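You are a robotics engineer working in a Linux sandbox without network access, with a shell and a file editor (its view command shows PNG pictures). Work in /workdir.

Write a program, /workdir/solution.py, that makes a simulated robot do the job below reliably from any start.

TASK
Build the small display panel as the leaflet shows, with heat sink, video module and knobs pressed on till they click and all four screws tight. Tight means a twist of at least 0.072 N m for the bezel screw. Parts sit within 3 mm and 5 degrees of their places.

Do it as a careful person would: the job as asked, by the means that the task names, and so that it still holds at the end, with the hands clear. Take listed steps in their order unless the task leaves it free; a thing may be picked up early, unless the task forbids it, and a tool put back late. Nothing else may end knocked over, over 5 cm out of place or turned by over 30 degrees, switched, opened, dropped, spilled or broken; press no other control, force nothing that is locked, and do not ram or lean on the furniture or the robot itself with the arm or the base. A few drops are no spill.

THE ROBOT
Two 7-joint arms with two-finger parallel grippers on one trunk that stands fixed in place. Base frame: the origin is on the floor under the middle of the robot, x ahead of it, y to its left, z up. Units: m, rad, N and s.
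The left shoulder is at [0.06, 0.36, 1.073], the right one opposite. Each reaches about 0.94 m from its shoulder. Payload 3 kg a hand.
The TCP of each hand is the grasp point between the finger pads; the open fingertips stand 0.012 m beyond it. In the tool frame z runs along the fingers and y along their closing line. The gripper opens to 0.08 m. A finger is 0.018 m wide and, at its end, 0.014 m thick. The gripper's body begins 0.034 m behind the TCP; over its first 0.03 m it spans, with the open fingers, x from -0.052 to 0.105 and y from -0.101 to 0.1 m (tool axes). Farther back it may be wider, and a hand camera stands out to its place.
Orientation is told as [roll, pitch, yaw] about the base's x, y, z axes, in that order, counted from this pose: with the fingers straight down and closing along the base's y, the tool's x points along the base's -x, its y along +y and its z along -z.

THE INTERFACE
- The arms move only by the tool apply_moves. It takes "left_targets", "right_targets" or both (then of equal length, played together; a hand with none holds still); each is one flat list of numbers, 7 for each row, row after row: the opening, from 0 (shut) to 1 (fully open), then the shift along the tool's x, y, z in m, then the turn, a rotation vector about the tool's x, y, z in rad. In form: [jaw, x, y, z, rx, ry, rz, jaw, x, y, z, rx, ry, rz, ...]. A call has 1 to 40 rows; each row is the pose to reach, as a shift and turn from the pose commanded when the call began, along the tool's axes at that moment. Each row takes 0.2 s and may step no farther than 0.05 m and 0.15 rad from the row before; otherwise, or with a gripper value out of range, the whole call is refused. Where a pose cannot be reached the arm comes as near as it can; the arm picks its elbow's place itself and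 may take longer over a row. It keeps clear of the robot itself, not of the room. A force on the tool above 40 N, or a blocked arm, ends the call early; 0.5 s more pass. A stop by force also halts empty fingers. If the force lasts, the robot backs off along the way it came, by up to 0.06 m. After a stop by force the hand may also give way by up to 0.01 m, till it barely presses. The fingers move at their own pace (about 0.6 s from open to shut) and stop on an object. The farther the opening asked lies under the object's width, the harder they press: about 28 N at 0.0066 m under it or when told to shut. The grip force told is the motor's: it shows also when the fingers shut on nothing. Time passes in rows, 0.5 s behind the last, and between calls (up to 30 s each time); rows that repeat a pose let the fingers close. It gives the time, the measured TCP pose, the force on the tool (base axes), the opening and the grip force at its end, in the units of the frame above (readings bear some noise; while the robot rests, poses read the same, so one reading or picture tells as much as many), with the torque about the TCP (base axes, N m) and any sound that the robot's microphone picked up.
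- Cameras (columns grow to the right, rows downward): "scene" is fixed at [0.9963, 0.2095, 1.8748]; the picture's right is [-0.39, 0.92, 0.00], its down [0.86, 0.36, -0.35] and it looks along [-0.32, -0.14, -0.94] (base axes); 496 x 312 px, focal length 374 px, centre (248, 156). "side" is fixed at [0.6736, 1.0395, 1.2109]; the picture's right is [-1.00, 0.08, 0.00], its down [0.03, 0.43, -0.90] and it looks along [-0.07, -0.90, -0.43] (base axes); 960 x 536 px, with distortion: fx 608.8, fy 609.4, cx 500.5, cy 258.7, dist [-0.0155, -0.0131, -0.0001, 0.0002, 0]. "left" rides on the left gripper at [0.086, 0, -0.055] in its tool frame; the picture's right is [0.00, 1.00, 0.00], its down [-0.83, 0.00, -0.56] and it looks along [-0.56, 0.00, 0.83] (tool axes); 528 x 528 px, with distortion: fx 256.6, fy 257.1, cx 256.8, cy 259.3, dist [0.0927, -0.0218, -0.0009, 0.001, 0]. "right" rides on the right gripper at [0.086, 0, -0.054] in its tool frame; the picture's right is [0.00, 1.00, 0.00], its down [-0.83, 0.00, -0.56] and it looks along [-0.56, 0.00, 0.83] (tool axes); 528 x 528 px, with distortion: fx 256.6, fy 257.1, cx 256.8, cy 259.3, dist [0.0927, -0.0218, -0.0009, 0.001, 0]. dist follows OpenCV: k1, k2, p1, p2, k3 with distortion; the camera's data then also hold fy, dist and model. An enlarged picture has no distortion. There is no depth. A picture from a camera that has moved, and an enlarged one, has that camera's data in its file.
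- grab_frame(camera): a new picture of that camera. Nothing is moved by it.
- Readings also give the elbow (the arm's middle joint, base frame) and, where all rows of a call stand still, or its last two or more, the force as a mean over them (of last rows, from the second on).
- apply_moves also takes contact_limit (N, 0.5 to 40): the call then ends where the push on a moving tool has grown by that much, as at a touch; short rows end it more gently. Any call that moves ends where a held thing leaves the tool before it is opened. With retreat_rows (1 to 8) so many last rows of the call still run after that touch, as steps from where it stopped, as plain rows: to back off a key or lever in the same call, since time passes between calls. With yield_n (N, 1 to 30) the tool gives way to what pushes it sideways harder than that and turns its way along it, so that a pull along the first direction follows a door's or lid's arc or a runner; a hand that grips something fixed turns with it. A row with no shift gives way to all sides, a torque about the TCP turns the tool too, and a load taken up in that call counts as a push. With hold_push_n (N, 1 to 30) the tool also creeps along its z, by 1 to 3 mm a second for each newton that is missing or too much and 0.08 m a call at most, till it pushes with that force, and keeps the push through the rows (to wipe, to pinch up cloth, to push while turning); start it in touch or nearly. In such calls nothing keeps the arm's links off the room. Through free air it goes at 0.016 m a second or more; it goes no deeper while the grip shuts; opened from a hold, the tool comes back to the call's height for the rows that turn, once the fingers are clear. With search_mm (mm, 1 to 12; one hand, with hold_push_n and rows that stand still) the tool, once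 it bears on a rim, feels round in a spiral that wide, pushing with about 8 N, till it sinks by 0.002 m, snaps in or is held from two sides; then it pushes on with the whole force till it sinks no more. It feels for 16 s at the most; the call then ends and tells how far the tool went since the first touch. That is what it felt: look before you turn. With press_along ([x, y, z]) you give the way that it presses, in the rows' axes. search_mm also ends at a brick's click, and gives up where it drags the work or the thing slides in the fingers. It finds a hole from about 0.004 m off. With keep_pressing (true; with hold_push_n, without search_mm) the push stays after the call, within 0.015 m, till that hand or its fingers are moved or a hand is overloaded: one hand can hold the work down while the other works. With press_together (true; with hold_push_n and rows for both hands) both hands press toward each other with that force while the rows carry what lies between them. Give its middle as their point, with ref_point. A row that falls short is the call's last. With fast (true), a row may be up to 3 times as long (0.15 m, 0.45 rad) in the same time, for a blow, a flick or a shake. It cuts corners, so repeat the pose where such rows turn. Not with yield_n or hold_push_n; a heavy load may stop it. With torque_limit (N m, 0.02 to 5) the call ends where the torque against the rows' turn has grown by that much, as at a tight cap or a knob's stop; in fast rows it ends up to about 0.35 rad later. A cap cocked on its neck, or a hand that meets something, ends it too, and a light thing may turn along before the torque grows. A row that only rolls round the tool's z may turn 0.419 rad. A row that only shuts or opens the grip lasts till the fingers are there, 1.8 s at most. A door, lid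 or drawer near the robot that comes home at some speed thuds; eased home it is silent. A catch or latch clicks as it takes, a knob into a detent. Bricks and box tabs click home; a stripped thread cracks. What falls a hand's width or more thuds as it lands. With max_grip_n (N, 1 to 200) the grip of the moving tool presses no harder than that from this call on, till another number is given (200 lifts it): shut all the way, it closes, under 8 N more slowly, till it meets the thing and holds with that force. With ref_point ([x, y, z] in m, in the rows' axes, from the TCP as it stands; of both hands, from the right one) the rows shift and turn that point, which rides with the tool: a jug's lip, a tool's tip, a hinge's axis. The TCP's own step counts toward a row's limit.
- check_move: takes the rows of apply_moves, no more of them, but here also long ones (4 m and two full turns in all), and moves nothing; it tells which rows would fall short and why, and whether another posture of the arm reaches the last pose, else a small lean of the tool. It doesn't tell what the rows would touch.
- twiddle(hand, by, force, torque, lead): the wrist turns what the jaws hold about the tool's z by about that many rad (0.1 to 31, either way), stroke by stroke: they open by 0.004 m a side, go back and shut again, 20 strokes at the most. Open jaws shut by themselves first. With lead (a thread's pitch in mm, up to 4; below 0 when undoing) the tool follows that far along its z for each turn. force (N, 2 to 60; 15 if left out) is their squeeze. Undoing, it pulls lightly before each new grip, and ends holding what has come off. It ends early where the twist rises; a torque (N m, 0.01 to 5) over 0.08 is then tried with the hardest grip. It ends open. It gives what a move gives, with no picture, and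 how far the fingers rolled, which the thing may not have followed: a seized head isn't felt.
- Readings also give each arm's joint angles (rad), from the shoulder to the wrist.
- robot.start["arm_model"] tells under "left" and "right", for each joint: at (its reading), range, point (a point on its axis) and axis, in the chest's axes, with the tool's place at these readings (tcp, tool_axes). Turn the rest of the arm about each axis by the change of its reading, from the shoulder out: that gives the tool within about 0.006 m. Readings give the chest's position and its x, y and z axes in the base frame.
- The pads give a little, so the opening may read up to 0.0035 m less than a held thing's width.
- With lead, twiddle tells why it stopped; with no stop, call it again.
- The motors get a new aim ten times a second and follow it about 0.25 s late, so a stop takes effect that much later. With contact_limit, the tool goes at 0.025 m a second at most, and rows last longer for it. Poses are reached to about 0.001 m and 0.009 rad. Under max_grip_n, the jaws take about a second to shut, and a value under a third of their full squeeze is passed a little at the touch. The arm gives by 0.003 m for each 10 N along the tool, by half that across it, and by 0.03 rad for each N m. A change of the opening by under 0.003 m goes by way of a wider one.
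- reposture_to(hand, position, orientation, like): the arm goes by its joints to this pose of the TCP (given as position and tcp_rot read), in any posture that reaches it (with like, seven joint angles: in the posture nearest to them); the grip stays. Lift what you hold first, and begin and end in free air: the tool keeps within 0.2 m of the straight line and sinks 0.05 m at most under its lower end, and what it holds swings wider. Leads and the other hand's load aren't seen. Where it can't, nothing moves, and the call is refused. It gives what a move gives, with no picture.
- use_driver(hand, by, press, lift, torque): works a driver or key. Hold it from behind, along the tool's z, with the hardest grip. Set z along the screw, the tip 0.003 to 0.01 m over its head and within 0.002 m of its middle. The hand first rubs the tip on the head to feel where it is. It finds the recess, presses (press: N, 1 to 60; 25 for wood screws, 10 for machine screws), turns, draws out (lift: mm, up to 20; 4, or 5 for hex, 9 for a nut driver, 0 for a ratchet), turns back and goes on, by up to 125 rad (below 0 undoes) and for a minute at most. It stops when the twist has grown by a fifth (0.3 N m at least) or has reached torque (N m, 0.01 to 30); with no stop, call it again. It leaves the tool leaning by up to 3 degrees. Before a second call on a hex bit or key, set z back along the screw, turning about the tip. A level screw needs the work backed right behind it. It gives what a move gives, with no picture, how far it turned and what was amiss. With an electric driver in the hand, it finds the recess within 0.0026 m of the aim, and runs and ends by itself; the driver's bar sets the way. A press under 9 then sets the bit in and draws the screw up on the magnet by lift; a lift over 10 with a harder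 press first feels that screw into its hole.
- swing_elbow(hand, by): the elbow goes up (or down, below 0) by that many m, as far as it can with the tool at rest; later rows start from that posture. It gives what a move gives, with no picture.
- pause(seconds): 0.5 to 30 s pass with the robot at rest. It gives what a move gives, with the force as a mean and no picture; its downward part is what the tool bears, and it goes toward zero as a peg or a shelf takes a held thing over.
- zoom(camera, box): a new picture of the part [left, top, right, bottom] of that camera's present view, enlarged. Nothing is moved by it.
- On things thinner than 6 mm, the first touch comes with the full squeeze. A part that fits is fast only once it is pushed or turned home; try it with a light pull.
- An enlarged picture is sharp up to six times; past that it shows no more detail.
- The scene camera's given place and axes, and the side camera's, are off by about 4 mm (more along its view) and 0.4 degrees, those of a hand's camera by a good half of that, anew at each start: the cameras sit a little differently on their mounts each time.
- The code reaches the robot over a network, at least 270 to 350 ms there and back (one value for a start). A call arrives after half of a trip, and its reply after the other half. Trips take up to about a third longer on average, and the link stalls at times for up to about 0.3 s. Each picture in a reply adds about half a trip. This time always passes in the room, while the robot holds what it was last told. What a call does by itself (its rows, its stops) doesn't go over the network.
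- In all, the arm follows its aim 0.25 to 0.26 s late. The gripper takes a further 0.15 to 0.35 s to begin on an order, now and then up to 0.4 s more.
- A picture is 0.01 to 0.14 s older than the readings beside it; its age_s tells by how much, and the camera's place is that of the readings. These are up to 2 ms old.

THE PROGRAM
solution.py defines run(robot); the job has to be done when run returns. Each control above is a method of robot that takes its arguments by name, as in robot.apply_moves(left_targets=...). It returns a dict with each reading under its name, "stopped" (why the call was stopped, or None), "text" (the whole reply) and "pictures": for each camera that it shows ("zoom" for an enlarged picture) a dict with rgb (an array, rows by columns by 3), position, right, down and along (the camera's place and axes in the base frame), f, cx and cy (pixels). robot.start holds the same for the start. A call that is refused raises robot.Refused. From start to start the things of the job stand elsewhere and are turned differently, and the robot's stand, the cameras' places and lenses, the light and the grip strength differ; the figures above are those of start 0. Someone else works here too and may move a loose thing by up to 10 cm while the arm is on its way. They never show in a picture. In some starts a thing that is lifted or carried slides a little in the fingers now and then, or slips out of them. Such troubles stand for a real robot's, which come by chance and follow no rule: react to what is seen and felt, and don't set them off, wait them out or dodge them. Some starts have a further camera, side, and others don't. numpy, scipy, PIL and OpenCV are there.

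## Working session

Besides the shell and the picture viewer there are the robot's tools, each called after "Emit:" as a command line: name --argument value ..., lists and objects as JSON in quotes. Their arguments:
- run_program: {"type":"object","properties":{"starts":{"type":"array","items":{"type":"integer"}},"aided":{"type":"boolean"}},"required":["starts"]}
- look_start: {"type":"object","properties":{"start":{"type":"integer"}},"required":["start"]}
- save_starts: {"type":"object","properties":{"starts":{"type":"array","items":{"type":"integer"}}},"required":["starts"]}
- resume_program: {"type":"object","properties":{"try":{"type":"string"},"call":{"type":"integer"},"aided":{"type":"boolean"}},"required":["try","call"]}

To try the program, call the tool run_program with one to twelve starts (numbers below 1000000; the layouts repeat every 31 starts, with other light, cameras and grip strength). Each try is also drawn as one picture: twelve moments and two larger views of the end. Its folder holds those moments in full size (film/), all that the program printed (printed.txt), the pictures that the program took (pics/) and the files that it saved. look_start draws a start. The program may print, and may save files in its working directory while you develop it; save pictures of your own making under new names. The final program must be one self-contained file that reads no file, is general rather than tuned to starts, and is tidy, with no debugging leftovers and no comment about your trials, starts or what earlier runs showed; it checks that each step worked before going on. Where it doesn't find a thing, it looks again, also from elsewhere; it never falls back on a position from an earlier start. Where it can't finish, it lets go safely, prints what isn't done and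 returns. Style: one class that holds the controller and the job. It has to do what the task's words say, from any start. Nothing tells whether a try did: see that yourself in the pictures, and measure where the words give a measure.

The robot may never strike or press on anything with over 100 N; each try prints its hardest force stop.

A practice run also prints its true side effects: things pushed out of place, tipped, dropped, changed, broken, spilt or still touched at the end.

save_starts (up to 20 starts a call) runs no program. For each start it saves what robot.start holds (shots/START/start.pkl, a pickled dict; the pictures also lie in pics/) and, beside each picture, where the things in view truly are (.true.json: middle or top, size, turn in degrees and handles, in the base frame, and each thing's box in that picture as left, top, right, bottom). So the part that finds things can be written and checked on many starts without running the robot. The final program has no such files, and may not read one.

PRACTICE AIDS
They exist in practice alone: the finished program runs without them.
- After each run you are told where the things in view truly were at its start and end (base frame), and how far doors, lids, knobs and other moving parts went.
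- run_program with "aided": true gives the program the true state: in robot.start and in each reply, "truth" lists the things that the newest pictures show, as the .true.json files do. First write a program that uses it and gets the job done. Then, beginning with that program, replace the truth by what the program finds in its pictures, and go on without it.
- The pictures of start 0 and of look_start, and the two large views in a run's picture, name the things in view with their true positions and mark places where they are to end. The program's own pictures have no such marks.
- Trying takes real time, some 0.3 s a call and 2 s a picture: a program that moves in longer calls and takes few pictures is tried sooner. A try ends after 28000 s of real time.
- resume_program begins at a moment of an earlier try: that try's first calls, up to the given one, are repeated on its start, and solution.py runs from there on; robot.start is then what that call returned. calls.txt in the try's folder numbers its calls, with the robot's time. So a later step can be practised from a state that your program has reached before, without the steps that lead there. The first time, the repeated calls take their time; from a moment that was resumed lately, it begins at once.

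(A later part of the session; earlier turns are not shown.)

```bash
cd /workdir && wc -l src/*.py dev/*.py && cat src/a_geometry.py src/b_shapes.py
```

```text
   121 src/a_geometry.py
   163 src/b_shapes.py
   271 src/c_vision.py
   208 src/d_planning.py
   718 src/e_builder.py
    48 dev/ba.py
    87 dev/base.py
    35 dev/base2.py
    17 dev/bf.py
    29 dev/cal0.py
    13 dev/data.py
    52 dev/dry.py
    27 dev/dry2.py
    79 dev/harness.py
    32 dev/hooks.py
    81 dev/lib.py
    11 dev/mk.py
    18 dev/mont.py
     6 dev/t1.py
    17 dev/t2.py
    15 dev/t3.py
    14 dev/t4.py
    22 dev/t5.py
    18 dev/t6.py
    23 dev/t7.py
    22 dev/t8.py
     7 dev/t9.py
     7 dev/truth.py
    97 dev/vis.py
  2258 total
"""Builds the small display panel with two arms, guided by the hand cameras.

Lengths are in mm and angles in degrees; only the calls to the robot use m and rad.
A pose is a 4x4 matrix. The frame of a thing lies in the middle of its underside.
"""
from itertools import product
from types import SimpleNamespace as Record

import cv2
import numpy as np
from numpy.lib.stride_tricks import sliding_window_view
from numpy.linalg import inv, norm
from scipy.ndimage import gaussian_filter1d
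from scipy.optimize import differential_evolution, least_squares
from scipy.spatial.transform import Rotation

# ---------------------------------------------------------------- geometry

X, Y, Z = np.eye(3)
HANDS = ("left", "right")


def pose(x=0.0, y=0.0, z=0.0, yaw=0.0, pitch=0.0, roll=0.0):
    frame = np.eye(4)
    frame[:3, :3] = Rotation.from_euler("xyz", [roll, pitch, yaw], degrees=True).as_matrix()
    frame[:3, 3] = x, y, z
    return frame


def shifted(frame, by):
    frame = frame.copy()
    frame[:3, 3] += by
    return frame


def nudged(frame, step):
    """The frame shifted by step[:3] and turned about its origin by the vector step[3:] (rad)."""
    frame = shifted(frame, step[:3])
    frame[:3, :3] = Rotation.from_rotvec(step[3:]).as_matrix() @ frame[:3, :3]
    return frame


def difference(frame, other):
    """The step that nudges frame to other."""
    turn = Rotation.from_matrix(other[:3, :3] @ frame[:3, :3].T).as_rotvec()
    return np.r_[other[:3, 3] - frame[:3, 3], turn]


def offset(frame, other):
    return norm(other[:3, 3] - frame[:3, 3])


def between(frame, other, shift, turn):
    """Poses from frame (left out) to other, at most shift mm and turn degrees apart."""
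    step = difference(frame, other)
    count = int(np.ceil(max(norm(step[:3]) / shift, np.degrees(norm(step[3:])) / turn, 1)))
    return [nudged(frame, step * (i + 1) / count) for i in range(count)]


def carry(frame, points):
    return np.asarray(points, float) @ frame[:3, :3].T + frame[:3, 3]


def unit(vector):
    return vector / (norm(vector, axis=-1, keepdims=True) + 1e-12)


def heading(degrees):
    return X * np.cos(np.radians(degrees)) + Y * np.sin(np.radians(degrees))


def bearing(vector):
    return np.degrees(np.arctan2(vector[1], vector[0]))


def angle(one, other):
    return np.degrees(np.arccos(np.clip(unit(one) @ unit(other), -1, 1)))


def tilt(frame):
    return angle(frame[:3, 2], Z)


def block(half_x, half_y, foot, top, x=0.0, y=0.0, corner=0.0):
    """A solid: an upright box with rounded corners."""
    return [x, y, (foot + top) / 2, half_x, half_y, (top - foot) / 2, corner]


def post(radius, foot, top, x=0.0, y=0.0):
    return block(radius, radius, foot, top, x, y, radius)


def gap(points, solids):
    """Signed distance of each point from the nearest solid."""
    over = np.abs(points[..., None, :] - solids[:, :3]) - solids[:, 3:6]
    a, b, up = over[..., 0] + solids[:, 6], over[..., 1] + solids[:, 6], over[..., 2]
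    side = np.hypot(a.clip(0), b.clip(0)) + np.maximum(a, b).clip(None, 0) - solids[:, 6]
    return (np.hypot(side.clip(0), up.clip(0)) + np.maximum(side, up).clip(None, 0)).min(-1)


def distance(thing, points, limit):
    """Signed distance of each point from a thing, or limit where that is less."""
    form, local = thing.form, carry(inv(thing.pose), points)
    near = ((local > form.low - limit) & (local < form.high + limit)).all(-1)
    distances = np.full(near.shape, float(limit))
    if near.any():
        distances[near] = gap(local[near], form.solids).clip(None, limit)
    return distances


def skin(solid):
    """Points spread along the edges of a solid."""
    half, corner = solid[3:6], solid[6]
    spacing = np.clip(half.max() / 4, 3, 12)
    lines = [np.linspace(-h, h, int(np.ceil(2 * h / spacing)) + 1) for h in half]
    grid = np.stack(np.meshgrid(*lines), -1).reshape(-1, 3)
    grid = grid[(np.abs(grid) > half - 1e-6).sum(1) > 1]
    core = grid[:, :2].clip(corner - half[:2], half[:2] - corner)
    out = grid[:, :2] - core
    grid[:, :2] = core + unit(out) * norm(out, axis=1, keepdims=True).clip(0, corner)
    return grid + solid[:3]


# ---------------------------------------------------------------- what things look like
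# An edge sample holds its place, tangent and outward direction, the normals of the two faces
# that meet in it (for edges that show only as an outline), and the colour on its inner side.

ANY, LIGHT, BLUE, GREEN = range(4)
DARK, WARM, RED = -LIGHT, -BLUE, -GREEN


def sample(place, tangent, outward, colour, other_face=None):
    faces = np.zeros(6) if other_face is None else np.r_[outward, other_face]
    outward = outward if other_face is None else outward + other_face
    return np.r_[place, tangent, outward * (-1 if colour < 0 else 1), faces, abs(colour)]


def circle(radius, z, colour, count, x=0.0, y=0.0, face=None):
    return [sample([x, y, z] + radius * heading(a), heading(a + 90), heading(a), colour, face)
            for a in np.arange(count) * 360 / count]


def rectangle(half_x, half_y, z, colour, spacing, x=0.0, y=0.0, corner=0.0, face=None):
    samples = []
    for a in (0, 90, 180, 270):
        away, half = (half_y, half_x - corner) if a % 180 else (half_x, half_y - corner)
        count = max(1, round(2 * half / spacing))
        for along in (2 * np.arange(count) + 1 - count) * half / count:
            place = [x, y, z] + away * heading(a) + along * heading(a + 90)
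            samples.append(sample(place, heading(a + 90), heading(a), colour, face))
    return samples


def outline(solid, colour, spacing, ends=(Z, -Z)):
    """The edges of a solid that can make up its silhouette."""
    x, y, z, half_x, half_y, half_z, corner = solid
    samples = []
    for face in ends:
        level = z + face[2] * half_z
        if corner == half_x:
            samples += circle(corner, level, colour, round(6.3 * corner / spacing), x, y, face)
        else:
            samples += rectangle(half_x, half_y, level, colour, spacing, x, y, corner, face)
    count, step = max(1, round(2 * half_z / spacing)), 15 if corner else 90
    for a, i in product(np.arange(step / 2, 360, step), range(count)):
        core = np.sign(heading(a)) * [half_x - corner, half_y - corner, 0]
        place = [x, y, z + (2 * i + 1 - count) * half_z / count] + core + corner * heading(a)
        samples.append(sample(place, Z, heading(a - step / 2), colour, heading(a + step / 2)))
    return samples


def rounded_outline(solid, colour, spacing):
    """The same for a solid whose level edges are rounded like its upright ones."""
    samples, corner = [], solid[6]
    for turn in range(3):
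        half_x, half_y, half_z = np.roll(solid[3:6], turn)
        for edge in outline([0, 0, 0, half_x, half_y, half_z - corner, corner], colour, spacing, ends=()):
            place, *directions = np.roll(edge[:15].reshape(5, 3), -turn, 1)
            samples.append(np.r_[place + solid[:3], np.ravel(directions), edge[15]])
    return samples


def shape(solids, edges=(), grain=1.0, fold=1):
    """grain: mm per cell when searching; fold: like positions in a turn, 0 for a round thing."""
    solids = np.array(solids, float)
    low, high = (solids[:, :3] - solids[:, 3:6]).min(0), (solids[:, :3] + solids[:, 3:6]).max(0)
    return Record(solids=solids, edges=np.array(edges), grain=grain, fold=fold, low=low, high=high,
                  middle=(low + high) / 2, radius=norm(high - low) / 2, skin=np.vstack([skin(s) for s in solids]))


BENCH = 740.0
PLATES = ("tray", "rest")
HOLES = [(109, -42), (109, 42), (-109, -42), (-109, 42)]
SHAFTS = [(-98, 0), (98, 0)]


def small_shapes():
    body, cap = post(14.68, 2.2, 13.4), post(14.47, 13.4, 18)
    knob = shape([post(14.7, 0, 18)], outline(body, DARK, 3, ends=[-Z]) + outline(cap, ANY, 2.5, ends=[Z])
                 + circle(14.47, 13.4, LIGHT, 48, face=-Z), 0.8, 0)
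    speaker = shape([post(17, 0, 15)], outline(post(16.9, 0.1, 15), ANY, 3) + circle(15.4, 15, DARK, 48), 0.6, 0)
    body, plug = block(12.9, 19.9, 5.3, 12.85, corner=1), block(4, 14, 0, 14)
    video = shape([body, plug], outline(body, BLUE, 3) + rectangle(8.04, 13.05, 14, WARM, 2), 1.2, 2)
    pins = [edge for x, y in product(np.linspace(-13.58, 13.58, 6), repeat=2)
            for edge in rectangle(1.42, 1.42, 13, LIGHT, 3, x, y)]
    sink = shape([block(15, 15, 0, 13)], pins + rectangle(14.8, 14.8, 0.2, ANY, 2.5, face=-Z), 0.6, 4)
    head, shank = post(4.5, 11.7, 14), post(2.43, 0.8, 11.7)
    crown = circle(3.62, 15.7, LIGHT, 24) + circle(2.85, 15.7, DARK, 24)
    screw = shape([head, post(3.6, 14, 15.7), post(2.4, 0, 12)],
                  outline(head, ANY, 0.8) + outline(shank, ANY, 1.2, ends=[-Z]) + crown, 0.3, 0)
    return dict(knob=knob, speaker=speaker, video=video, sink=sink, screw=screw)


def large_shapes():
    plate, socket = block(48, 27, 0, 1.6, corner=2), block(6.57, 16.45, 1.6, 6.1, 23)
    marks = (circle(4, 1.6, WARM, 16, 42, 14) + circle(4, 1.6, WARM, 16, -42, -21)
             + rectangle(11.15, 11.15, 2.8, RED, 4, -18) + outline(socket, LIGHT, 3))
    board = shape([plate, socket, block(1, 17.5, 1.6, 6.1, -1.5), block(1, 17.5, 1.6, 6.1, -34.5),
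                   block(3, 13, 1.6, 10, -44, 5)], outline(plate, GREEN, 4) + marks, 1.6)
    body = block(78, 28, 0, 9.3)
    display = shape([body], outline(body, ANY, 8) + rectangle(76.2, 26.1, 9.3, BLUE, 4), 2, 2)
    bars = [block(125, 16.3, 0, 6, 0, y, 8) for y in (-41.7, 41.7)] + [block(25.2, 50, 0, 6, x) for x in (-99.8, 99.8)]
    trim = rectangle(76.7, 27.7, 6.3, LIGHT, 5, corner=3) + rectangle(74.6, 25.6, 6.3, DARK, 5, corner=1)
    bezel = shape(bars, outline(block(125, 58, 0, 6, corner=12), DARK, 10) + trim, 2.2, 2)
    return dict(board=board, display=display, bezel=bezel)


def housing_shapes():
    walls = [block(120, 1.5, 0, 39, 0, y) for y in (-56.5, 56.5)] + [block(1.5, 53, 0, 39, x) for x in (-123.5, 123.5)]
    inside = ([block(125, 58, 0, 4, corner=12), post(20.5, 0, 9.5, 51)] + [post(7, 0, 38.1, *at) for at in HOLES]
              + [block(4.5, 31.5, 0, 35, x) for x in (-77.3, 77.3)] + [post(3, 0, 60, *at) for at in SHAFTS]
              + [block(8, 8, 0, 33, *at) for at in SHAFTS]
              + [block(1, 3, 0, 30, *at) for at in product((-60, 60), (-52, 52))])
    inserts = [edge for at in HOLES for edge in outline(post(5.5, 38.1, 39, *at), WARM, 1.4)]
    housing = shape(walls + inside, inserts + rectangle(125, 58, 39, DARK, 10, corner=12, face=Z), 1.8, 2)
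    posts = [post(10, 0, 26, *at) for at in [*product((-85, 85), (-68.5, 68.5)), (-135.5, 0), (135.5, 0)]]
    nest = shape([block(125, 87.5, -14, 0, -34), post(87.5, -14, 0, 91.5)] + posts)
    return dict(housing=housing, nest=nest)


def bench_shapes():
    tray, rest, holder = block(110, 80, 0, 11, corner=10), block(100, 80, 0, 4, corner=10), block(52, 35, 0, 70)
    plain = {kind: shape([body], outline(body, DARK, 6), 3, 2)
             for kind, body in dict(tray=tray, rest=rest, holder=holder).items()}
    steps = [block(210, 96 - 7 * i, 0, 20 * i + 20, 0, 7 * i + 1) for i in range(14)]
    leaflet = shape(steps, [edge for edge in rectangle(210, 96, 0, WARM, 5) if edge[1] < 0], 3)
    sections = [(post(2.9, -4, 99), WARM), (post(13.5, 100, 122), WARM), (post(14.5, 122, 142), DARK),
                (post(17, 142, 186), DARK), (post(16.8, 186, 201), WARM)]
    screwdriver = shape([body for body, _ in sections],
                        [edge for body, colour in sections for edge in outline(body, colour, 4)], 3, 0)
    unknown = shape([block(700, 400, -14, 90), block(700, 200, -14, 255, 0, 280)])  # room for what is not yet seen
    stand = shape([block(100, 55, -19, -4)])
    return dict(plain, leaflet=leaflet, screwdriver=screwdriver, unknown=unknown, stand=stand)


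def driver_shapes():
    cross = [edge for half in ((5, 1.1), (1.1, 5)) for edge in rectangle(*half, 220, LIGHT, 1.4) if norm(edge[:2]) > 2.2]
    solids = [block(21, 21, 118, 214, corner=7), block(18.5, 18.5, 114.5, 217.5, corner=7), post(14, 86, 219.8),
              post(34, 98, 106), post(2.9, 0, 86)]
    driver = shape(solids, rounded_outline(block(21.05, 21.05, 112, 220, corner=6.73), BLUE, 4) + cross, 1.5, 4)
    shaft = [post(2.9, 7.5, 19), post(3.3, 19, 32)]
    return dict(driver=driver, bit=shape(shaft, [edge for part in shaft for edge in outline(part, ANY, 0.8, ends=())], 0.5, 0))


def robot_shapes():
    finger = shape([block(9, 7, -5, 12.3, 0, 7), block(9.5, 10, -14, -5, 0, 10), block(10.5, 12.8, -33, -14, 0, 12.8)])
    body = [block(13.5, 101, -38, -33.5), block(18.5, 101.5, -48, -37), block(23, 102, -62, -48),
            block(32, 103, -105, -62), block(12.5, 17, -85, -44.5, -40), post(50, -270, -105)]
    camera = [block(8, 15, -62, -48.5, 96), block(18, 15, -85, -56, 91), block(27, 15, -100, -68, 52)]
    palm = shape(body + camera)
    return dict(finger=finger, palm=palm, forearm=shape([post(62, -55, 250)]))


SHAPES = {**small_shapes(), **large_shapes(), **housing_shapes(), **bench_shapes(), **driver_shapes(), **robot_shapes()}


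def make_thing(kind, frame):
    """hand and held: who holds it, and its pose in that tool's frame; trail: where it was carried;
    fitted: found in its seat; fast: clicked in or tightened."""
    return Record(kind=kind, form=SHAPES[kind], pose=frame, hand=None, held=None, trail=[], fitted=False, fast=False)


def middle(thing):
    return carry(thing.pose, thing.form.middle)
```

```bash
cd /workdir && cat src/c_vision.py
```

```text
# ---------------------------------------------------------------- vision

CHANNELS = np.array([[1 / 3, 1 / 3, 1 / 3], [-0.7, 0, 0.7], [-0.5, 1, -0.5]], np.float32)
SIGHT_STEPS = np.array([1, 2, 3, 4.5, 6, 8, 10, 12.5, 15, 19, 25, 33, 45, 60, 80])
DIRECTIONS = 16
FAINT = 0.018


def make_view(picture, hand, mount):
    """An enlarged picture with its camera's pose; mount corrects the pose that came with it."""
    told = np.eye(4)
    axes = np.column_stack([picture["right"], picture["down"], picture["along"]])
    told[:3, :3], told[:3, 3] = Rotation.from_matrix(axes).as_matrix(), 1000 * np.array(picture["position"])
    return Record(image=picture["rgb"].astype(np.float32), hand=hand, told=told, pose=told @ mount,
                  focal=picture["f"], centre=np.array([picture["cx"], picture["cy"]]) - 0.5)


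def project(view, points):
    local = (points - view.pose[:3, 3]) @ view.pose[:3, :3]
    return local[..., :2] / local[..., 2:].clip(1) * view.focal + view.centre


def in_picture(view, pixels):
    return ((pixels > 3) & (pixels < np.array(view.image.shape[1::-1]) - 4)).all(-1)


def onto_level(view, points, level):
    """Where the lines of sight through the points cross a height."""
    eye = view.pose[:3, 3]
    return eye + (points - eye) * ((level - eye[2]) / (points - eye)[..., 2:])


def plan_view(view, centre, cells, grain):
    """The picture laid onto a level square about centre: colours, what is in view, and places."""
    offsets = np.arange(-cells, cells + 1) * grain
    places = centre + offsets[:, None, None] * X + offsets[None, :, None] * Y
    pixels = project(view, places).astype(np.float32)
    shrink = grain * view.focal / norm(centre - view.pose[:3, 3])
    smooth = cv2.GaussianBlur(view.image, (0, 0), max(0.3, 0.4 * shrink))
    colours = cv2.remap(smooth, pixels, None, cv2.INTER_LINEAR, borderMode=cv2.BORDER_REPLICATE)
    return colours, in_picture(view, pixels), places


def seen_edges(form, frame, view, screens=()):
    """The edge samples that neither the thing itself nor one of the screens hides."""
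    edges = form.edges
    sight = unit(carry(inv(frame), view.pose[:3, 3]) - edges[:, :3])
    shows = (sight * edges[:, 9:12]).sum(1) * (sight * edges[:, 12:15]).sum(1) <= 0
    edges, sight = edges[shows], sight[shows]
    rays = edges[:, None, :3] + sight[:, None] * SIGHT_STEPS[:, None]
    free = gap(rays, form.solids).min(1) > -0.45
    for screen in screens:
        free &= distance(screen, carry(frame, rays), 1).min(1) > -0.2
    return edges[free]


def across(mapping, edges):
    """Places and outward normals of edge samples under a mapping into a plane."""
    places = mapping(edges[:, :3])
    normals = unit(mapping(edges[:, :3] + 0.1 * edges[:, 3:6]) - places)[:, ::-1] * [1, -1]
    outward = mapping(edges[:, :3] + 0.1 * edges[:, 6:9]) - places
    return places, normals * np.where((normals * outward).sum(1) < 0, -1, 1)[:, None]


def edge_maps(view, centre, cells, grain):
    """For each colour and direction, how much each cell speaks for (+) or against (-) such an edge."""
    colours, valid, _ = plan_view(view, centre, cells, grain)
    channels = cv2.GaussianBlur(np.log(colours + 12) @ CHANNELS.T, (0, 0), 0.6)
    falls = -np.stack(np.gradient(channels, axis=(0, 1)), -1)
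    sizes = norm(falls, axis=-1)
    ways = np.array([heading(a)[:2] for a in np.arange(DIRECTIONS) * 360 / DIRECTIONS], np.float32)
    votes = np.square(np.square((unit(falls) @ ways.T).clip(0))) * (sizes ** 2 / (sizes ** 2 + 0.03 ** 2))[..., None]
    either = votes.max(2, keepdims=True)
    votes = np.concatenate([np.maximum(either, np.roll(either, DIRECTIONS // 2, -1)), votes], 2)
    votes = np.ascontiguousarray(votes.reshape(*valid.shape, -1), np.float32)
    votes = 0.75 * cv2.dilate(votes, np.ones((3, 3))) + 0.25 * votes
    return np.ascontiguousarray(((votes - 0.4) * valid[..., None]).transpose(2, 0, 1), np.float32)


def search(form, views, frames, reach, keep):
    """Tries each frame at every level shift up to reach, and returns the best few."""
    points = np.vstack([carry(frame, form.edges[:, :3]) for frame in frames])
    centre = points.mean(0)
    size = np.abs(points - centre).max(0)
    shifts, extent = int(reach / form.grain), int((size[:2].max() + 1.5 * size[2]) / form.grain) + 4
    scores = np.zeros((len(frames), 2 * shifts + 1, 2 * shifts + 1), np.float32)
    for view in views:
        maps = edge_maps(view, centre, shifts + extent, form.grain)
        windows = sliding_window_view(maps, scores.shape[1:], (1, 2))
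        for score, frame in zip(scores, frames):
            edges = seen_edges(form, frame, view)
            places, normals = across(lambda p: onto_level(view, carry(frame, p), centre[2])[:, :2], edges)
            i, j = (np.rint((places - centre[:2]) / form.grain).astype(int).clip(-extent, extent) + extent).T
            way = np.rint(bearing(normals.T) * DIRECTIONS / 360).astype(int) % DIRECTIONS
            score += windows[edges[:, 15].astype(int) * DIRECTIONS + way, i, j].sum(0)
    best = []
    for k in np.argsort(-scores.max((1, 2)))[:keep]:
        i, j = np.unravel_index(scores[k].argmax(), scores[k].shape)
        best.append(shifted(frames[k], form.grain * ((i - shifts) * X + (j - shifts) * Y)))
    return best


def match_edges(form, frame, view, reach, screens=()):
    """Looks across each edge sample, up to reach mm, for its edge in the picture."""
    edges = seen_edges(form, frame, view, screens)
    pixels, normals = across(lambda p: project(view, carry(frame, p)), edges)
    scale = view.focal / carry(inv(view.pose) @ frame, form.middle)[2]
    span = max(reach * scale, 2.5)
    offsets = np.arange(-span - 3, span + 3, 0.25)
    inside = in_picture(view, pixels)
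    edges, pixels, normals = edges[inside], pixels[inside], normals[inside]
    if len(edges) < 6:
        return None
    lines = pixels[:, None] + normals[:, None] * offsets[:, None]
    beside = (normals[:, ::-1] * [1, -1])[:, None]
    profiles = np.mean([cv2.remap(view.image, (lines + k * beside).astype(np.float32), None, cv2.INTER_CUBIC,
                                  borderMode=cv2.BORDER_REPLICATE) for k in (-1.5, 0, 1.5)], 0)
    falls = -4 * gaussian_filter1d(profiles, 3.5, axis=1, order=1) @ CHANNELS.T
    falls = np.concatenate([norm(falls, axis=2, keepdims=True), falls], 2)
    rows = np.arange(len(edges))
    strength = falls[rows, :, edges[:, 15].astype(int)] / (profiles.mean((1, 2)) + 12)[:, None]
    peak = (strength >= np.roll(strength, 1, 1)) & (strength > np.roll(strength, -1, 1)) & (np.abs(offsets) <= span)
    merit = np.sqrt(strength.clip(0)) * peak * (1 - 0.5 * (offsets / span) ** 2)
    best = merit.argmax(1)
    found = (strength * peak)[rows, best].clip(0)
    return Record(view=view, points=edges[:, :3], pixels=lines[rows, best], normals=normals, scale=scale,
                  span=span, miss=offsets[best], weight=found ** 4 / (found ** 4 + FAINT ** 4))


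def misses(match, frame):
    return ((project(match.view, carry(frame, match.points)) - match.pixels) * match.normals).sum(1)


def fit(form, frame, views, slack, screens=(), reach=None):
    """Moves frame till the thing's edges lie on those in the pictures.

    slack tells how far it may be off: in level shift, in height (mm) and in tilt (degrees).
    Returns the pose, the share of the edges that were found, and the weight of evidence.
    """
    start = frame = frame @ pose(*form.middle)
    back = pose(*-form.middle)
    stiffness = np.diag(1 / np.r_[slack[0], slack[0], slack[1], np.radians([slack[2], slack[2], 20])] ** 2)
    reach = reach or 2 * form.grain
    for share in (1, 0.7, 0.45, 0.3, 0.2):
        matches = [m for view in views if (m := match_edges(form, frame @ back, view, share * reach, screens))]
        for _ in range(3):
            normal, pull = stiffness.copy(), stiffness @ difference(frame, start)
            for m in matches:
                camera, places = m.view.pose, carry(frame @ back, m.points)
                local = carry(inv(camera), places)
                slope = np.c_[m.normals, -(m.normals * local[:, :2]).sum(1) / local[:, 2]]
                slope = slope * (m.view.focal / local[:, 2:]) @ camera[:3, :3].T
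                slope = np.c_[slope, np.cross(places - frame[:3, 3], slope)]
                miss = misses(m, frame @ back)
                weighted = slope.T * (0.3 * m.weight / (1 + (3 * miss / m.span) ** 2))
                normal += weighted @ slope
                pull -= weighted @ miss
            frame = nudged(frame, np.linalg.solve(normal, pull))
    frame = frame @ back
    hits = [m.weight / (1 + (misses(m, frame) / max(1.2, 0.3 * m.scale, 0.4 * form.grain * m.scale)) ** 4) for m in matches]
    hits = np.concatenate(hits + [np.zeros(1)])
    return Record(pose=frame, quality=hits.mean(), evidence=(hits - 0.4 - 0.08 * (tilt(frame) > 8)).sum() / len(hits) ** 0.5)


def calibrate(frame, matches):
    """Finds a thing's pose, and how each camera sits on its hand, from edges matched in many views."""
    spread = np.array([[20, 20, 0.1, 0.002, 0.002, 0.1]] + 2 * [[2, 2, 2, 0.001, 0.001, 0.001]])

    def unpack(values):
        step, *errors = values.reshape(3, 6) * spread
        return nudged(frame, step), {hand: nudged(pose(), error) for hand, error in zip(HANDS, errors)}

    def residuals(values):
        place, mounts = unpack(values)
        for m in matches:
            m.view.pose = m.view.told @ mounts[m.view.hand]
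        return np.concatenate([0.5 * m.weight * np.arctan(misses(m, place)) for m in matches] + [values])

    return unpack(least_squares(residuals, np.zeros(18)).x)


def attitudes(form, centre, leans):
    """Poses of a thing with its middle at centre, for each of the leans and in all directions."""
    step = min(15, np.degrees(2.6 * form.grain / form.radius))
    spins = np.arange(0, 360 / form.fold, step) if form.fold else [0]
    turns = []
    for lean in leans:
        slope = min(lean, 180 - lean)
        if slope < 80:
            ways = np.arange(0, 360, 360 if slope == 0 else 60 if slope < 20 else 30 if slope < 40 else 20)
            turns += [pose(yaw=way, pitch=lean) @ pose(yaw=spin - way) for way, spin in product(ways, spins)]
        else:
            sides = np.arange(0, 360 / form.fold, 90) if form.fold else [0]
            turns += [pose(yaw=way, pitch=lean) @ pose(yaw=side) for way in np.arange(0, 360, step) for side in sides]
    return [shifted(turn, centre - carry(turn, form.middle)) for turn in turns]


def best_fit(form, guesses, views, slack, screens=(), reach=None):
    return max((fit(form, guess, views, slack, screens, reach) for guess in guesses), key=lambda found: found.evidence)


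def locate(form, views, frames, reach, slack, screens=()):
    """The best fit of a thing that lies like one of the frames, within reach of it and at any height."""
    if len(views) > 1:
        normal, pull = 1e-4 * np.eye(3), 1e-4 * carry(frames[0], form.middle)
        for view in views:
            centre = carry(locate(form, [view], frames, reach, slack, screens).pose, form.middle)
            sight = unit(centre - view.pose[:3, 3])
            normal += np.eye(3) - np.outer(sight, sight)
            pull += centre - sight * (sight @ centre)
        frames = [shifted(frame, np.linalg.solve(normal, pull) - carry(frame, form.middle)) for frame in frames]
        reach = 4 * form.grain
    return best_fit(form, search(form, views, frames, reach, 4), views, slack, screens)


def sweep(form, views, frames, reach):
    """The best fit of a large thing at the height of the frames, anywhere within reach of them."""
    count = int(np.ceil(reach * np.ptp(carry(frames[0], form.edges[:, :3])[:, 2]) / (2400 * form.grain))) or 1
    offsets = (2 * np.arange(count) + 1 - count) * reach / count
    guesses = [guess for x, y in product(offsets, repeat=2)
               for guess in search(form, views, [shifted(frame, [x, y, 0]) for frame in frames], reach / count, 3)]
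    return best_fit(form, guesses, views, (20, 0.1, 0.02))


def silhouette(view, points):
    mask = np.zeros(view.image.shape[:2], np.uint8)
    points = points[carry(inv(view.pose), points)[:, 2] > 10]
    if len(points):
        cv2.fillConvexPoly(mask, cv2.convexHull(np.rint(project(view, points)).astype(np.int32)), 1)
    return mask


def covered(view, things):
    """The pixels that known things account for. The top of a plate stays open: parts may lie there."""
    mask, rim = np.zeros(view.image.shape[:2], np.uint8), np.ones((7, 7))
    for thing in things:
        parts = np.max([silhouette(view, carry(thing.pose, skin(solid))) for solid in thing.form.solids], 0)
        parts = cv2.dilate(parts, rim)
        if thing.kind in PLATES:
            top = thing.form.skin[thing.form.skin[:, 2] > thing.form.high[2] - 0.1]
            parts &= ~cv2.erode(silhouette(view, carry(thing.pose, top)), rim)
        mask |= parts
    return mask > 0


def specks(view, things):
    """Places on the bench that show detail which no known thing accounts for, each with a score."""
    free = ~covered(view, things)
    channels = cv2.GaussianBlur(np.log(view.image + 12) @ CHANNELS.T, (0, 0), 1)
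    down, right = np.gradient(channels * [1, 2, 2], axis=(0, 1))
    slopes = ((right + 1j * down) ** 2).sum(2)
    detail = (np.sqrt(np.abs(slopes)) / 0.04 - 0.4).clip(0, 1)
    plain = free & (detail == 0)
    if not plain.any():
        return []
    channels -= np.median(channels[plain & (channels[..., 0] >= np.median(channels[plain, 0]))], 0)
    detail *= cv2.dilate(channels[..., 0], np.ones((9, 9))) > -0.6
    bench = plain & (norm(channels / [0.6, 0.07, 0.07], axis=2) < 1)
    patches = cv2.findNonZero(cv2.erode(bench.astype(np.uint8), np.ones((7, 7))))
    weight = np.full(free.shape, 0.1)
    if patches is not None:
        cv2.fillConvexPoly(weight, cv2.convexHull(patches), 1)
    ways = np.angle(slopes)
    votes = np.dstack([np.ones_like(ways), np.cos(ways), np.sin(ways)]) * (detail * free * weight)[..., None]
    pooled = [cv2.GaussianBlur(votes, (0, 0), size, borderType=cv2.BORDER_CONSTANT) for size in (6, 16)]
    score = np.max([v[..., 0] - 1.2 * norm(v[..., 1:], axis=2) for v in pooled], 0)  # straight edges cancel
    rows, columns = np.nonzero((score == cv2.dilate(score, np.ones((21, 21)))) & (score > 0.06))
    rays = np.c_[(np.c_[columns, rows] - view.centre) / view.focal, np.ones(len(rows))]
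    return list(zip(score[rows, columns], onto_level(view, carry(view.pose, rays), BENCH + 10)))
```

```bash
cd /workdir && cat src/d_planning.py
```

```text
# ---------------------------------------------------------------- reach, room and grips

SHOULDERS = {"left": np.array([60, 360, 1073]), "right": np.array([60, -360, 1073])}
MID_TWIST = {"left": -45, "right": 45}
DOWN = pose(pitch=180)
EYE = np.array([86, 0, -54.5])
FINGERTIP = 12.3
HIGH = BENCH + 305


def other_hand(hand):
    return HANDS[hand == HANDS[0]]


def stance(hand, tool):
    """A tool pose as place, lean and twist; the twist counts from the middle of the wrist's range."""
    lean = unit(np.cross(-Z, tool[:3, 2])) * angle(-Z, tool[:3, 2])
    closing = Rotation.from_rotvec(-lean, degrees=True).apply(tool[:3, 1])
    twist = bearing(closing) - 90 - bearing(tool[:3, 3] - SHOULDERS[hand]) - MID_TWIST[hand]
    return np.r_[tool[:3, 3], lean[:2], (twist + 180) % 360 - 180]


def tool_pose(hand, values):
    """The reverse of stance."""
    yaw = values[5] + MID_TWIST[hand] + bearing(values[:3] - SHOULDERS[hand])
    return nudged(pose(*values[:3], yaw) @ DOWN, np.r_[0, 0, 0, np.radians(values[3:5]), 0])


def glide(stances, pace):
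    """A stance for each row on the way through the stances, with a gentle start and end."""
    steps = np.abs(np.diff(stances, axis=0))
    turns = norm(steps[:, 3:5], axis=1) + steps[:, 5] + norm(steps[:, :2], axis=1) / 7
    rows = np.r_[0, np.cumsum(np.maximum(norm(steps[:, :3], axis=1) / 46, turns / 8.2))] / pace
    count = int(rows[-1] + 2.9)
    speeds = np.minimum(np.arange(count), np.arange(count)[::-1]).clip(0, 2) + 1
    marks = np.cumsum(speeds) * rows[-1] / speeds.sum()
    return np.column_stack([np.interp(marks, rows, column) for column in np.transpose(stances)])


def wrist(hand, tool):
    """From the shoulder to the wrist's middle, which lies behind the tool and beside its axis."""
    axis = tool[:3, 2]
    out = tool[:3, 3] - 207 * axis - SHOULDERS[hand]
    aside = unit(out - (out @ axis) * axis)
    return out - 88 * aside * (1 if aside @ (unit(out) + 0.5 * Z) > 0 else -1)


def strain(hand, tool, leeway=0.0):
    """How awkward a pose is for the arm; infinite where it is out of reach."""
    stretch, twist = norm(wrist(hand, tool)) - leeway, abs(stance(hand, tool)[5]) - leeway
    lean = angle(tool[:3, 2], -Z)
    if not 270 < stretch < 717 or twist > 140 or lean > 88:
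        return np.inf
    return 5 / (719 - stretch) + (twist / 120) ** 2 + lean / 15


def arm_parts(hand, tool, jaw):
    out = wrist(hand, tool)
    forearm = pose(*SHOULDERS[hand] + out, bearing(-out), angle(-out, Z))
    fingers = [make_thing("finger", tool @ pose(y=side * jaw / 2, yaw=90 - side * 90)) for side in (1, -1)]
    return fingers + [make_thing("palm", tool), make_thing("forearm", forearm)]


def clearance(movers, scene, limit):
    """The least distance of the movers from the bench and the scene, or limit where that is less."""
    for mover in movers:
        points, centre = carry(mover.pose, mover.form.skin), middle(mover)
        limit = min(limit, points[:, 2].min() - BENCH)
        for thing in scene:
            if limit > -10 and norm(middle(thing) - centre) < mover.form.radius + thing.form.radius + limit:
                limit = distance(thing, points, limit).min()
                limit = distance(mover, carry(thing.pose, thing.form.skin), limit).min()
    return limit


def in_sight(tool, place, radius, screens):
    """Whether a hand's camera has a free and near view of a level disc."""
    eye = carry(tool, EYE)
    x, y, z = carry(inv(tool), place) - EYE
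    if not (-0.85 * z < x < 0.1 * z and abs(y) < 0.7 * z and norm([x, y, z]) < 420):
        return False
    ends = place + radius * np.array([X, Y, -X, -Y, 0 * Z])
    rays = np.linspace(ends, np.tile(eye, (len(ends), 1)), 80)[1:]
    return all(distance(screen, rays, 1).min() > 0 for screen in screens)


def viewpoints(place, span):
    """Tool poses that show the place from about span mm away, each with a cost."""
    options = []
    for way, slant, lean, stretch in product(range(0, 360, 20), (8, 22, 36, 50, 64), (0, 20, 40), (1, 1.35, 1.8)):
        if 0 < slant - lean < 38:
            eye = place + stretch * span * carry(pose(yaw=way, pitch=-slant), Z)
            options.append((abs(slant - 28) / 30 + 2 * stretch, pose(*eye, way, -lean) @ DOWN @ pose(*-EYE)))
    return options


def flanks(width, place, turns=(0,), play=0, depth=0, cost=0):
    """Pairs of faces to grip: best at place, but also up to play mm along and depth mm down from it."""
    return [Record(width=width, frame=pose(*place, turn), play=play, depth=depth, cost=cost) for turn in turns]


def pinch(flank, pitch, side, along=0.0, bite=4.0, down=0.0, roll=0.0, skew=0.0):
    """A grip whose pads hold the place bite mm from their end; side -1 or 1 puts it near a corner."""
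    lower = down * flank.depth + flank.width / 2 * abs(np.tan(np.radians(roll)))
    frame = (flank.frame @ pose(along * flank.play, 0, -lower, skew, 0, roll) @ pose(pitch=pitch) @ DOWN
             @ pose(side * (bite - 9), 0, bite - FINGERTIP))
    awry = abs(roll) + abs(skew)
    cost = (flank.cost + abs(pitch) / 15 + abs(side + np.clip(pitch / 15, -1, 1)) / 2 + 3 * abs(along)
            + 4 - bite + awry / 8)
    return Record(cost=cost, width=flank.width, gape=flank.width + 7 + awry / 4, frame=frame)


def recipe(faces, seats=(), base=None, entry=6, push=0, grips=()):
    """How a thing is handled.

    seats: its places in the housing; base: the part that it is aimed by;
    entry: how far over its place it may first touch; push: N to click it in.
    """
    grips = list(grips)
    for flank, pitch in product(faces, range(-50, 51, 5)):
        low_corner = np.clip(-pitch / 15, -1, 1)
        grips += [pinch(flank, pitch, low_corner, along) for along in ((0, -0.6, 0.6) if flank.play > 8 else [0])]
        if flank.width < 10:
            grips += [pinch(flank, pitch, side, bite=2.6) for side in {0, -low_corner}]
    return Record(faces=faces, grips=sorted(grips, key=lambda grip: grip.cost), seats=[pose(*seat) for seat in seats],
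                  base=base, entry=entry, push=push)


DRIVER_GRIPS = [Record(cost=0, width=42, gape=62, frame=pose(0, -pitch / 9, 200 + pitch / 9, 90, -pitch) @ DOWN)
                for pitch in range(40, 71, 5)]
RECIPES = {  # in the leaflet's order
    "board": recipe(flanks(54, (0, 0, 1), (0, 180), 30) + flanks(33, (23, 0, 6.5), (0, 180), cost=4),
                    [(-22, 0, 9)], entry=27),
    "sink": recipe(flanks(30, (0, 0, 10.5), play=12, depth=8), [(-40, 0, 13.2)], "board", 4, 12),
    "video": recipe(flanks(40, (0, 0, 9.5), [0], 9, 2) + flanks(26, (0, 0, 9.5), [90], 15, 2),
                    [(1, 0, 11.5)], "board", 5, 9),
    "speaker": recipe(flanks(34, (0, 0, 11.5), play=6, depth=8), [(51, 0, 4)], "board"),
    "display": recipe(flanks(56, (0, 0, 6), play=40, depth=3), [(0, 0, 29.3)], entry=7),
    "bezel": recipe(flanks(33, (0, -41.7, 4.3), (0, 180), 40), [(0, 0, 40)], entry=21),
    "screw": recipe(flanks(9, (0, 0, 13.2)), [(*at, 39.2) for at in HOLES], "bezel", 7),
    "driver": recipe([], entry=64, grips=DRIVER_GRIPS),
    "knob": recipe(flanks(30, (0, 0, 13), play=6, depth=9), [(*at, 47) for at in SHAFTS], "bezel", 13, 10),
}


def contrive(hand, thing, flank, quarter, scene):
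    """Searches a quarter turn for a grip on a thing in a tight spot or on its back, as near its top as can be."""
    def grip_for(values):
        grip = pinch(flank, *values[1:])
        grip.frame = pose(yaw=quarter + values[0] * (not thing.form.fold)) @ grip.frame
        return grip

    def effort(values):
        grip = grip_for(values)
        tool = thing.pose @ grip.frame
        excess = max(norm(wrist(hand, tool)) - 716.5, abs(stance(hand, tool)[5]) - 139, angle(tool[:3, 2], -Z) - 60)
        if excess > 0:
            return 200 + excess
        lack = 3 - clearance(arm_parts(hand, tool, grip.gape), scene, 3)
        return grip.cost + lack * min(lack, 5)

    roll, skew = (20, 12) if thing.form.radius < 30 else (1, 1)
    limits = [(-45, 45), (-180, 180), (-1, 1), (-1, 1), (2, 4), (0, 1), (-roll, roll), (-skew, skew)]
    return grip_for(differential_evolution(effort, limits, popsize=6, maxiter=50, tol=0, polish=False, seed=0).x)


def alike(thing, frame, cost=0):
    """Places (cost, pose) in which a thing lies as it does in frame."""
    twists = (0, -10, 10, -20, 20) if thing.kind == "driver" else [0]  # it swivels in its holder
    turns = np.arange(0, 360, 360 / (thing.form.fold or 24))
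    return [(cost + abs(twist) / 4, frame @ pose(yaw=turn + twist)) for turn, twist in product(turns, twists)]


def rests(thing, spot):
    """Ways (cost, pose) to set a thing down on the bench: upright, or else with its top towards the robot."""
    form, places = thing.form, []
    leans = {0: 0} if form.radius > 30 else {0: 0, 8: 2, 16: 5, 90: 20, 98: 22, 106: 25, 180: 50}
    for lean, cost in ({0: 0, 83: 20, 95: 23} if thing.kind == "screw" else leans).items():
        sides = range(0, 360, 90 if form.fold else 15) if lean % 180 else [0]
        for way, side in product(range(0, 360, 30 if lean else 15), sides):
            turn = pose(yaw=way, pitch=lean) @ pose(yaw=side)
            foot = np.r_[carry(turn, form.middle)[:2], carry(turn, form.skin)[:, 2].min()]
            away = abs(way - 180) * (45 < lean < 135)
            if away < 100:
                places.append((cost + away / 30, shifted(turn, spot - foot)))
    return places


def bit_places(screw):
    """Places for the driver on a screw. Leaning it towards the robot gains reach."""
    recess = carry(screw.pose, screw.form.high * Z)
    ways = [bearing(recess - SHOULDERS[hand]) + turn for hand, turn in product(HANDS, (0, -20, 20))]
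    return [(1.5 * lean, pose(*recess, way, -lean) @ pose(yaw=-90)) for way, lean in product(ways, range(16))]


def best_place(hand, places, grip, jaw, scene, bound=np.inf, leeway=0.0):
    """Of the places for a thing, the one where the grip has most ease and room, with its cost."""
    best = None
    rated = [(cost + strain(hand, frame @ grip, leeway), frame) for cost, frame in places if cost < bound]
    for cost, frame in sorted(rated, key=lambda pair: pair[0]):
        if cost >= bound - 0.2:
            break
        room = clearance(arm_parts(hand, frame @ grip, jaw), scene, 3)
        if room + leeway > 0.2 and cost + (3 - room) ** 2 / 2 < bound:
            bound, best = cost + (3 - room) ** 2 / 2, frame
    return (np.inf, None) if best is None else (bound, best)
```

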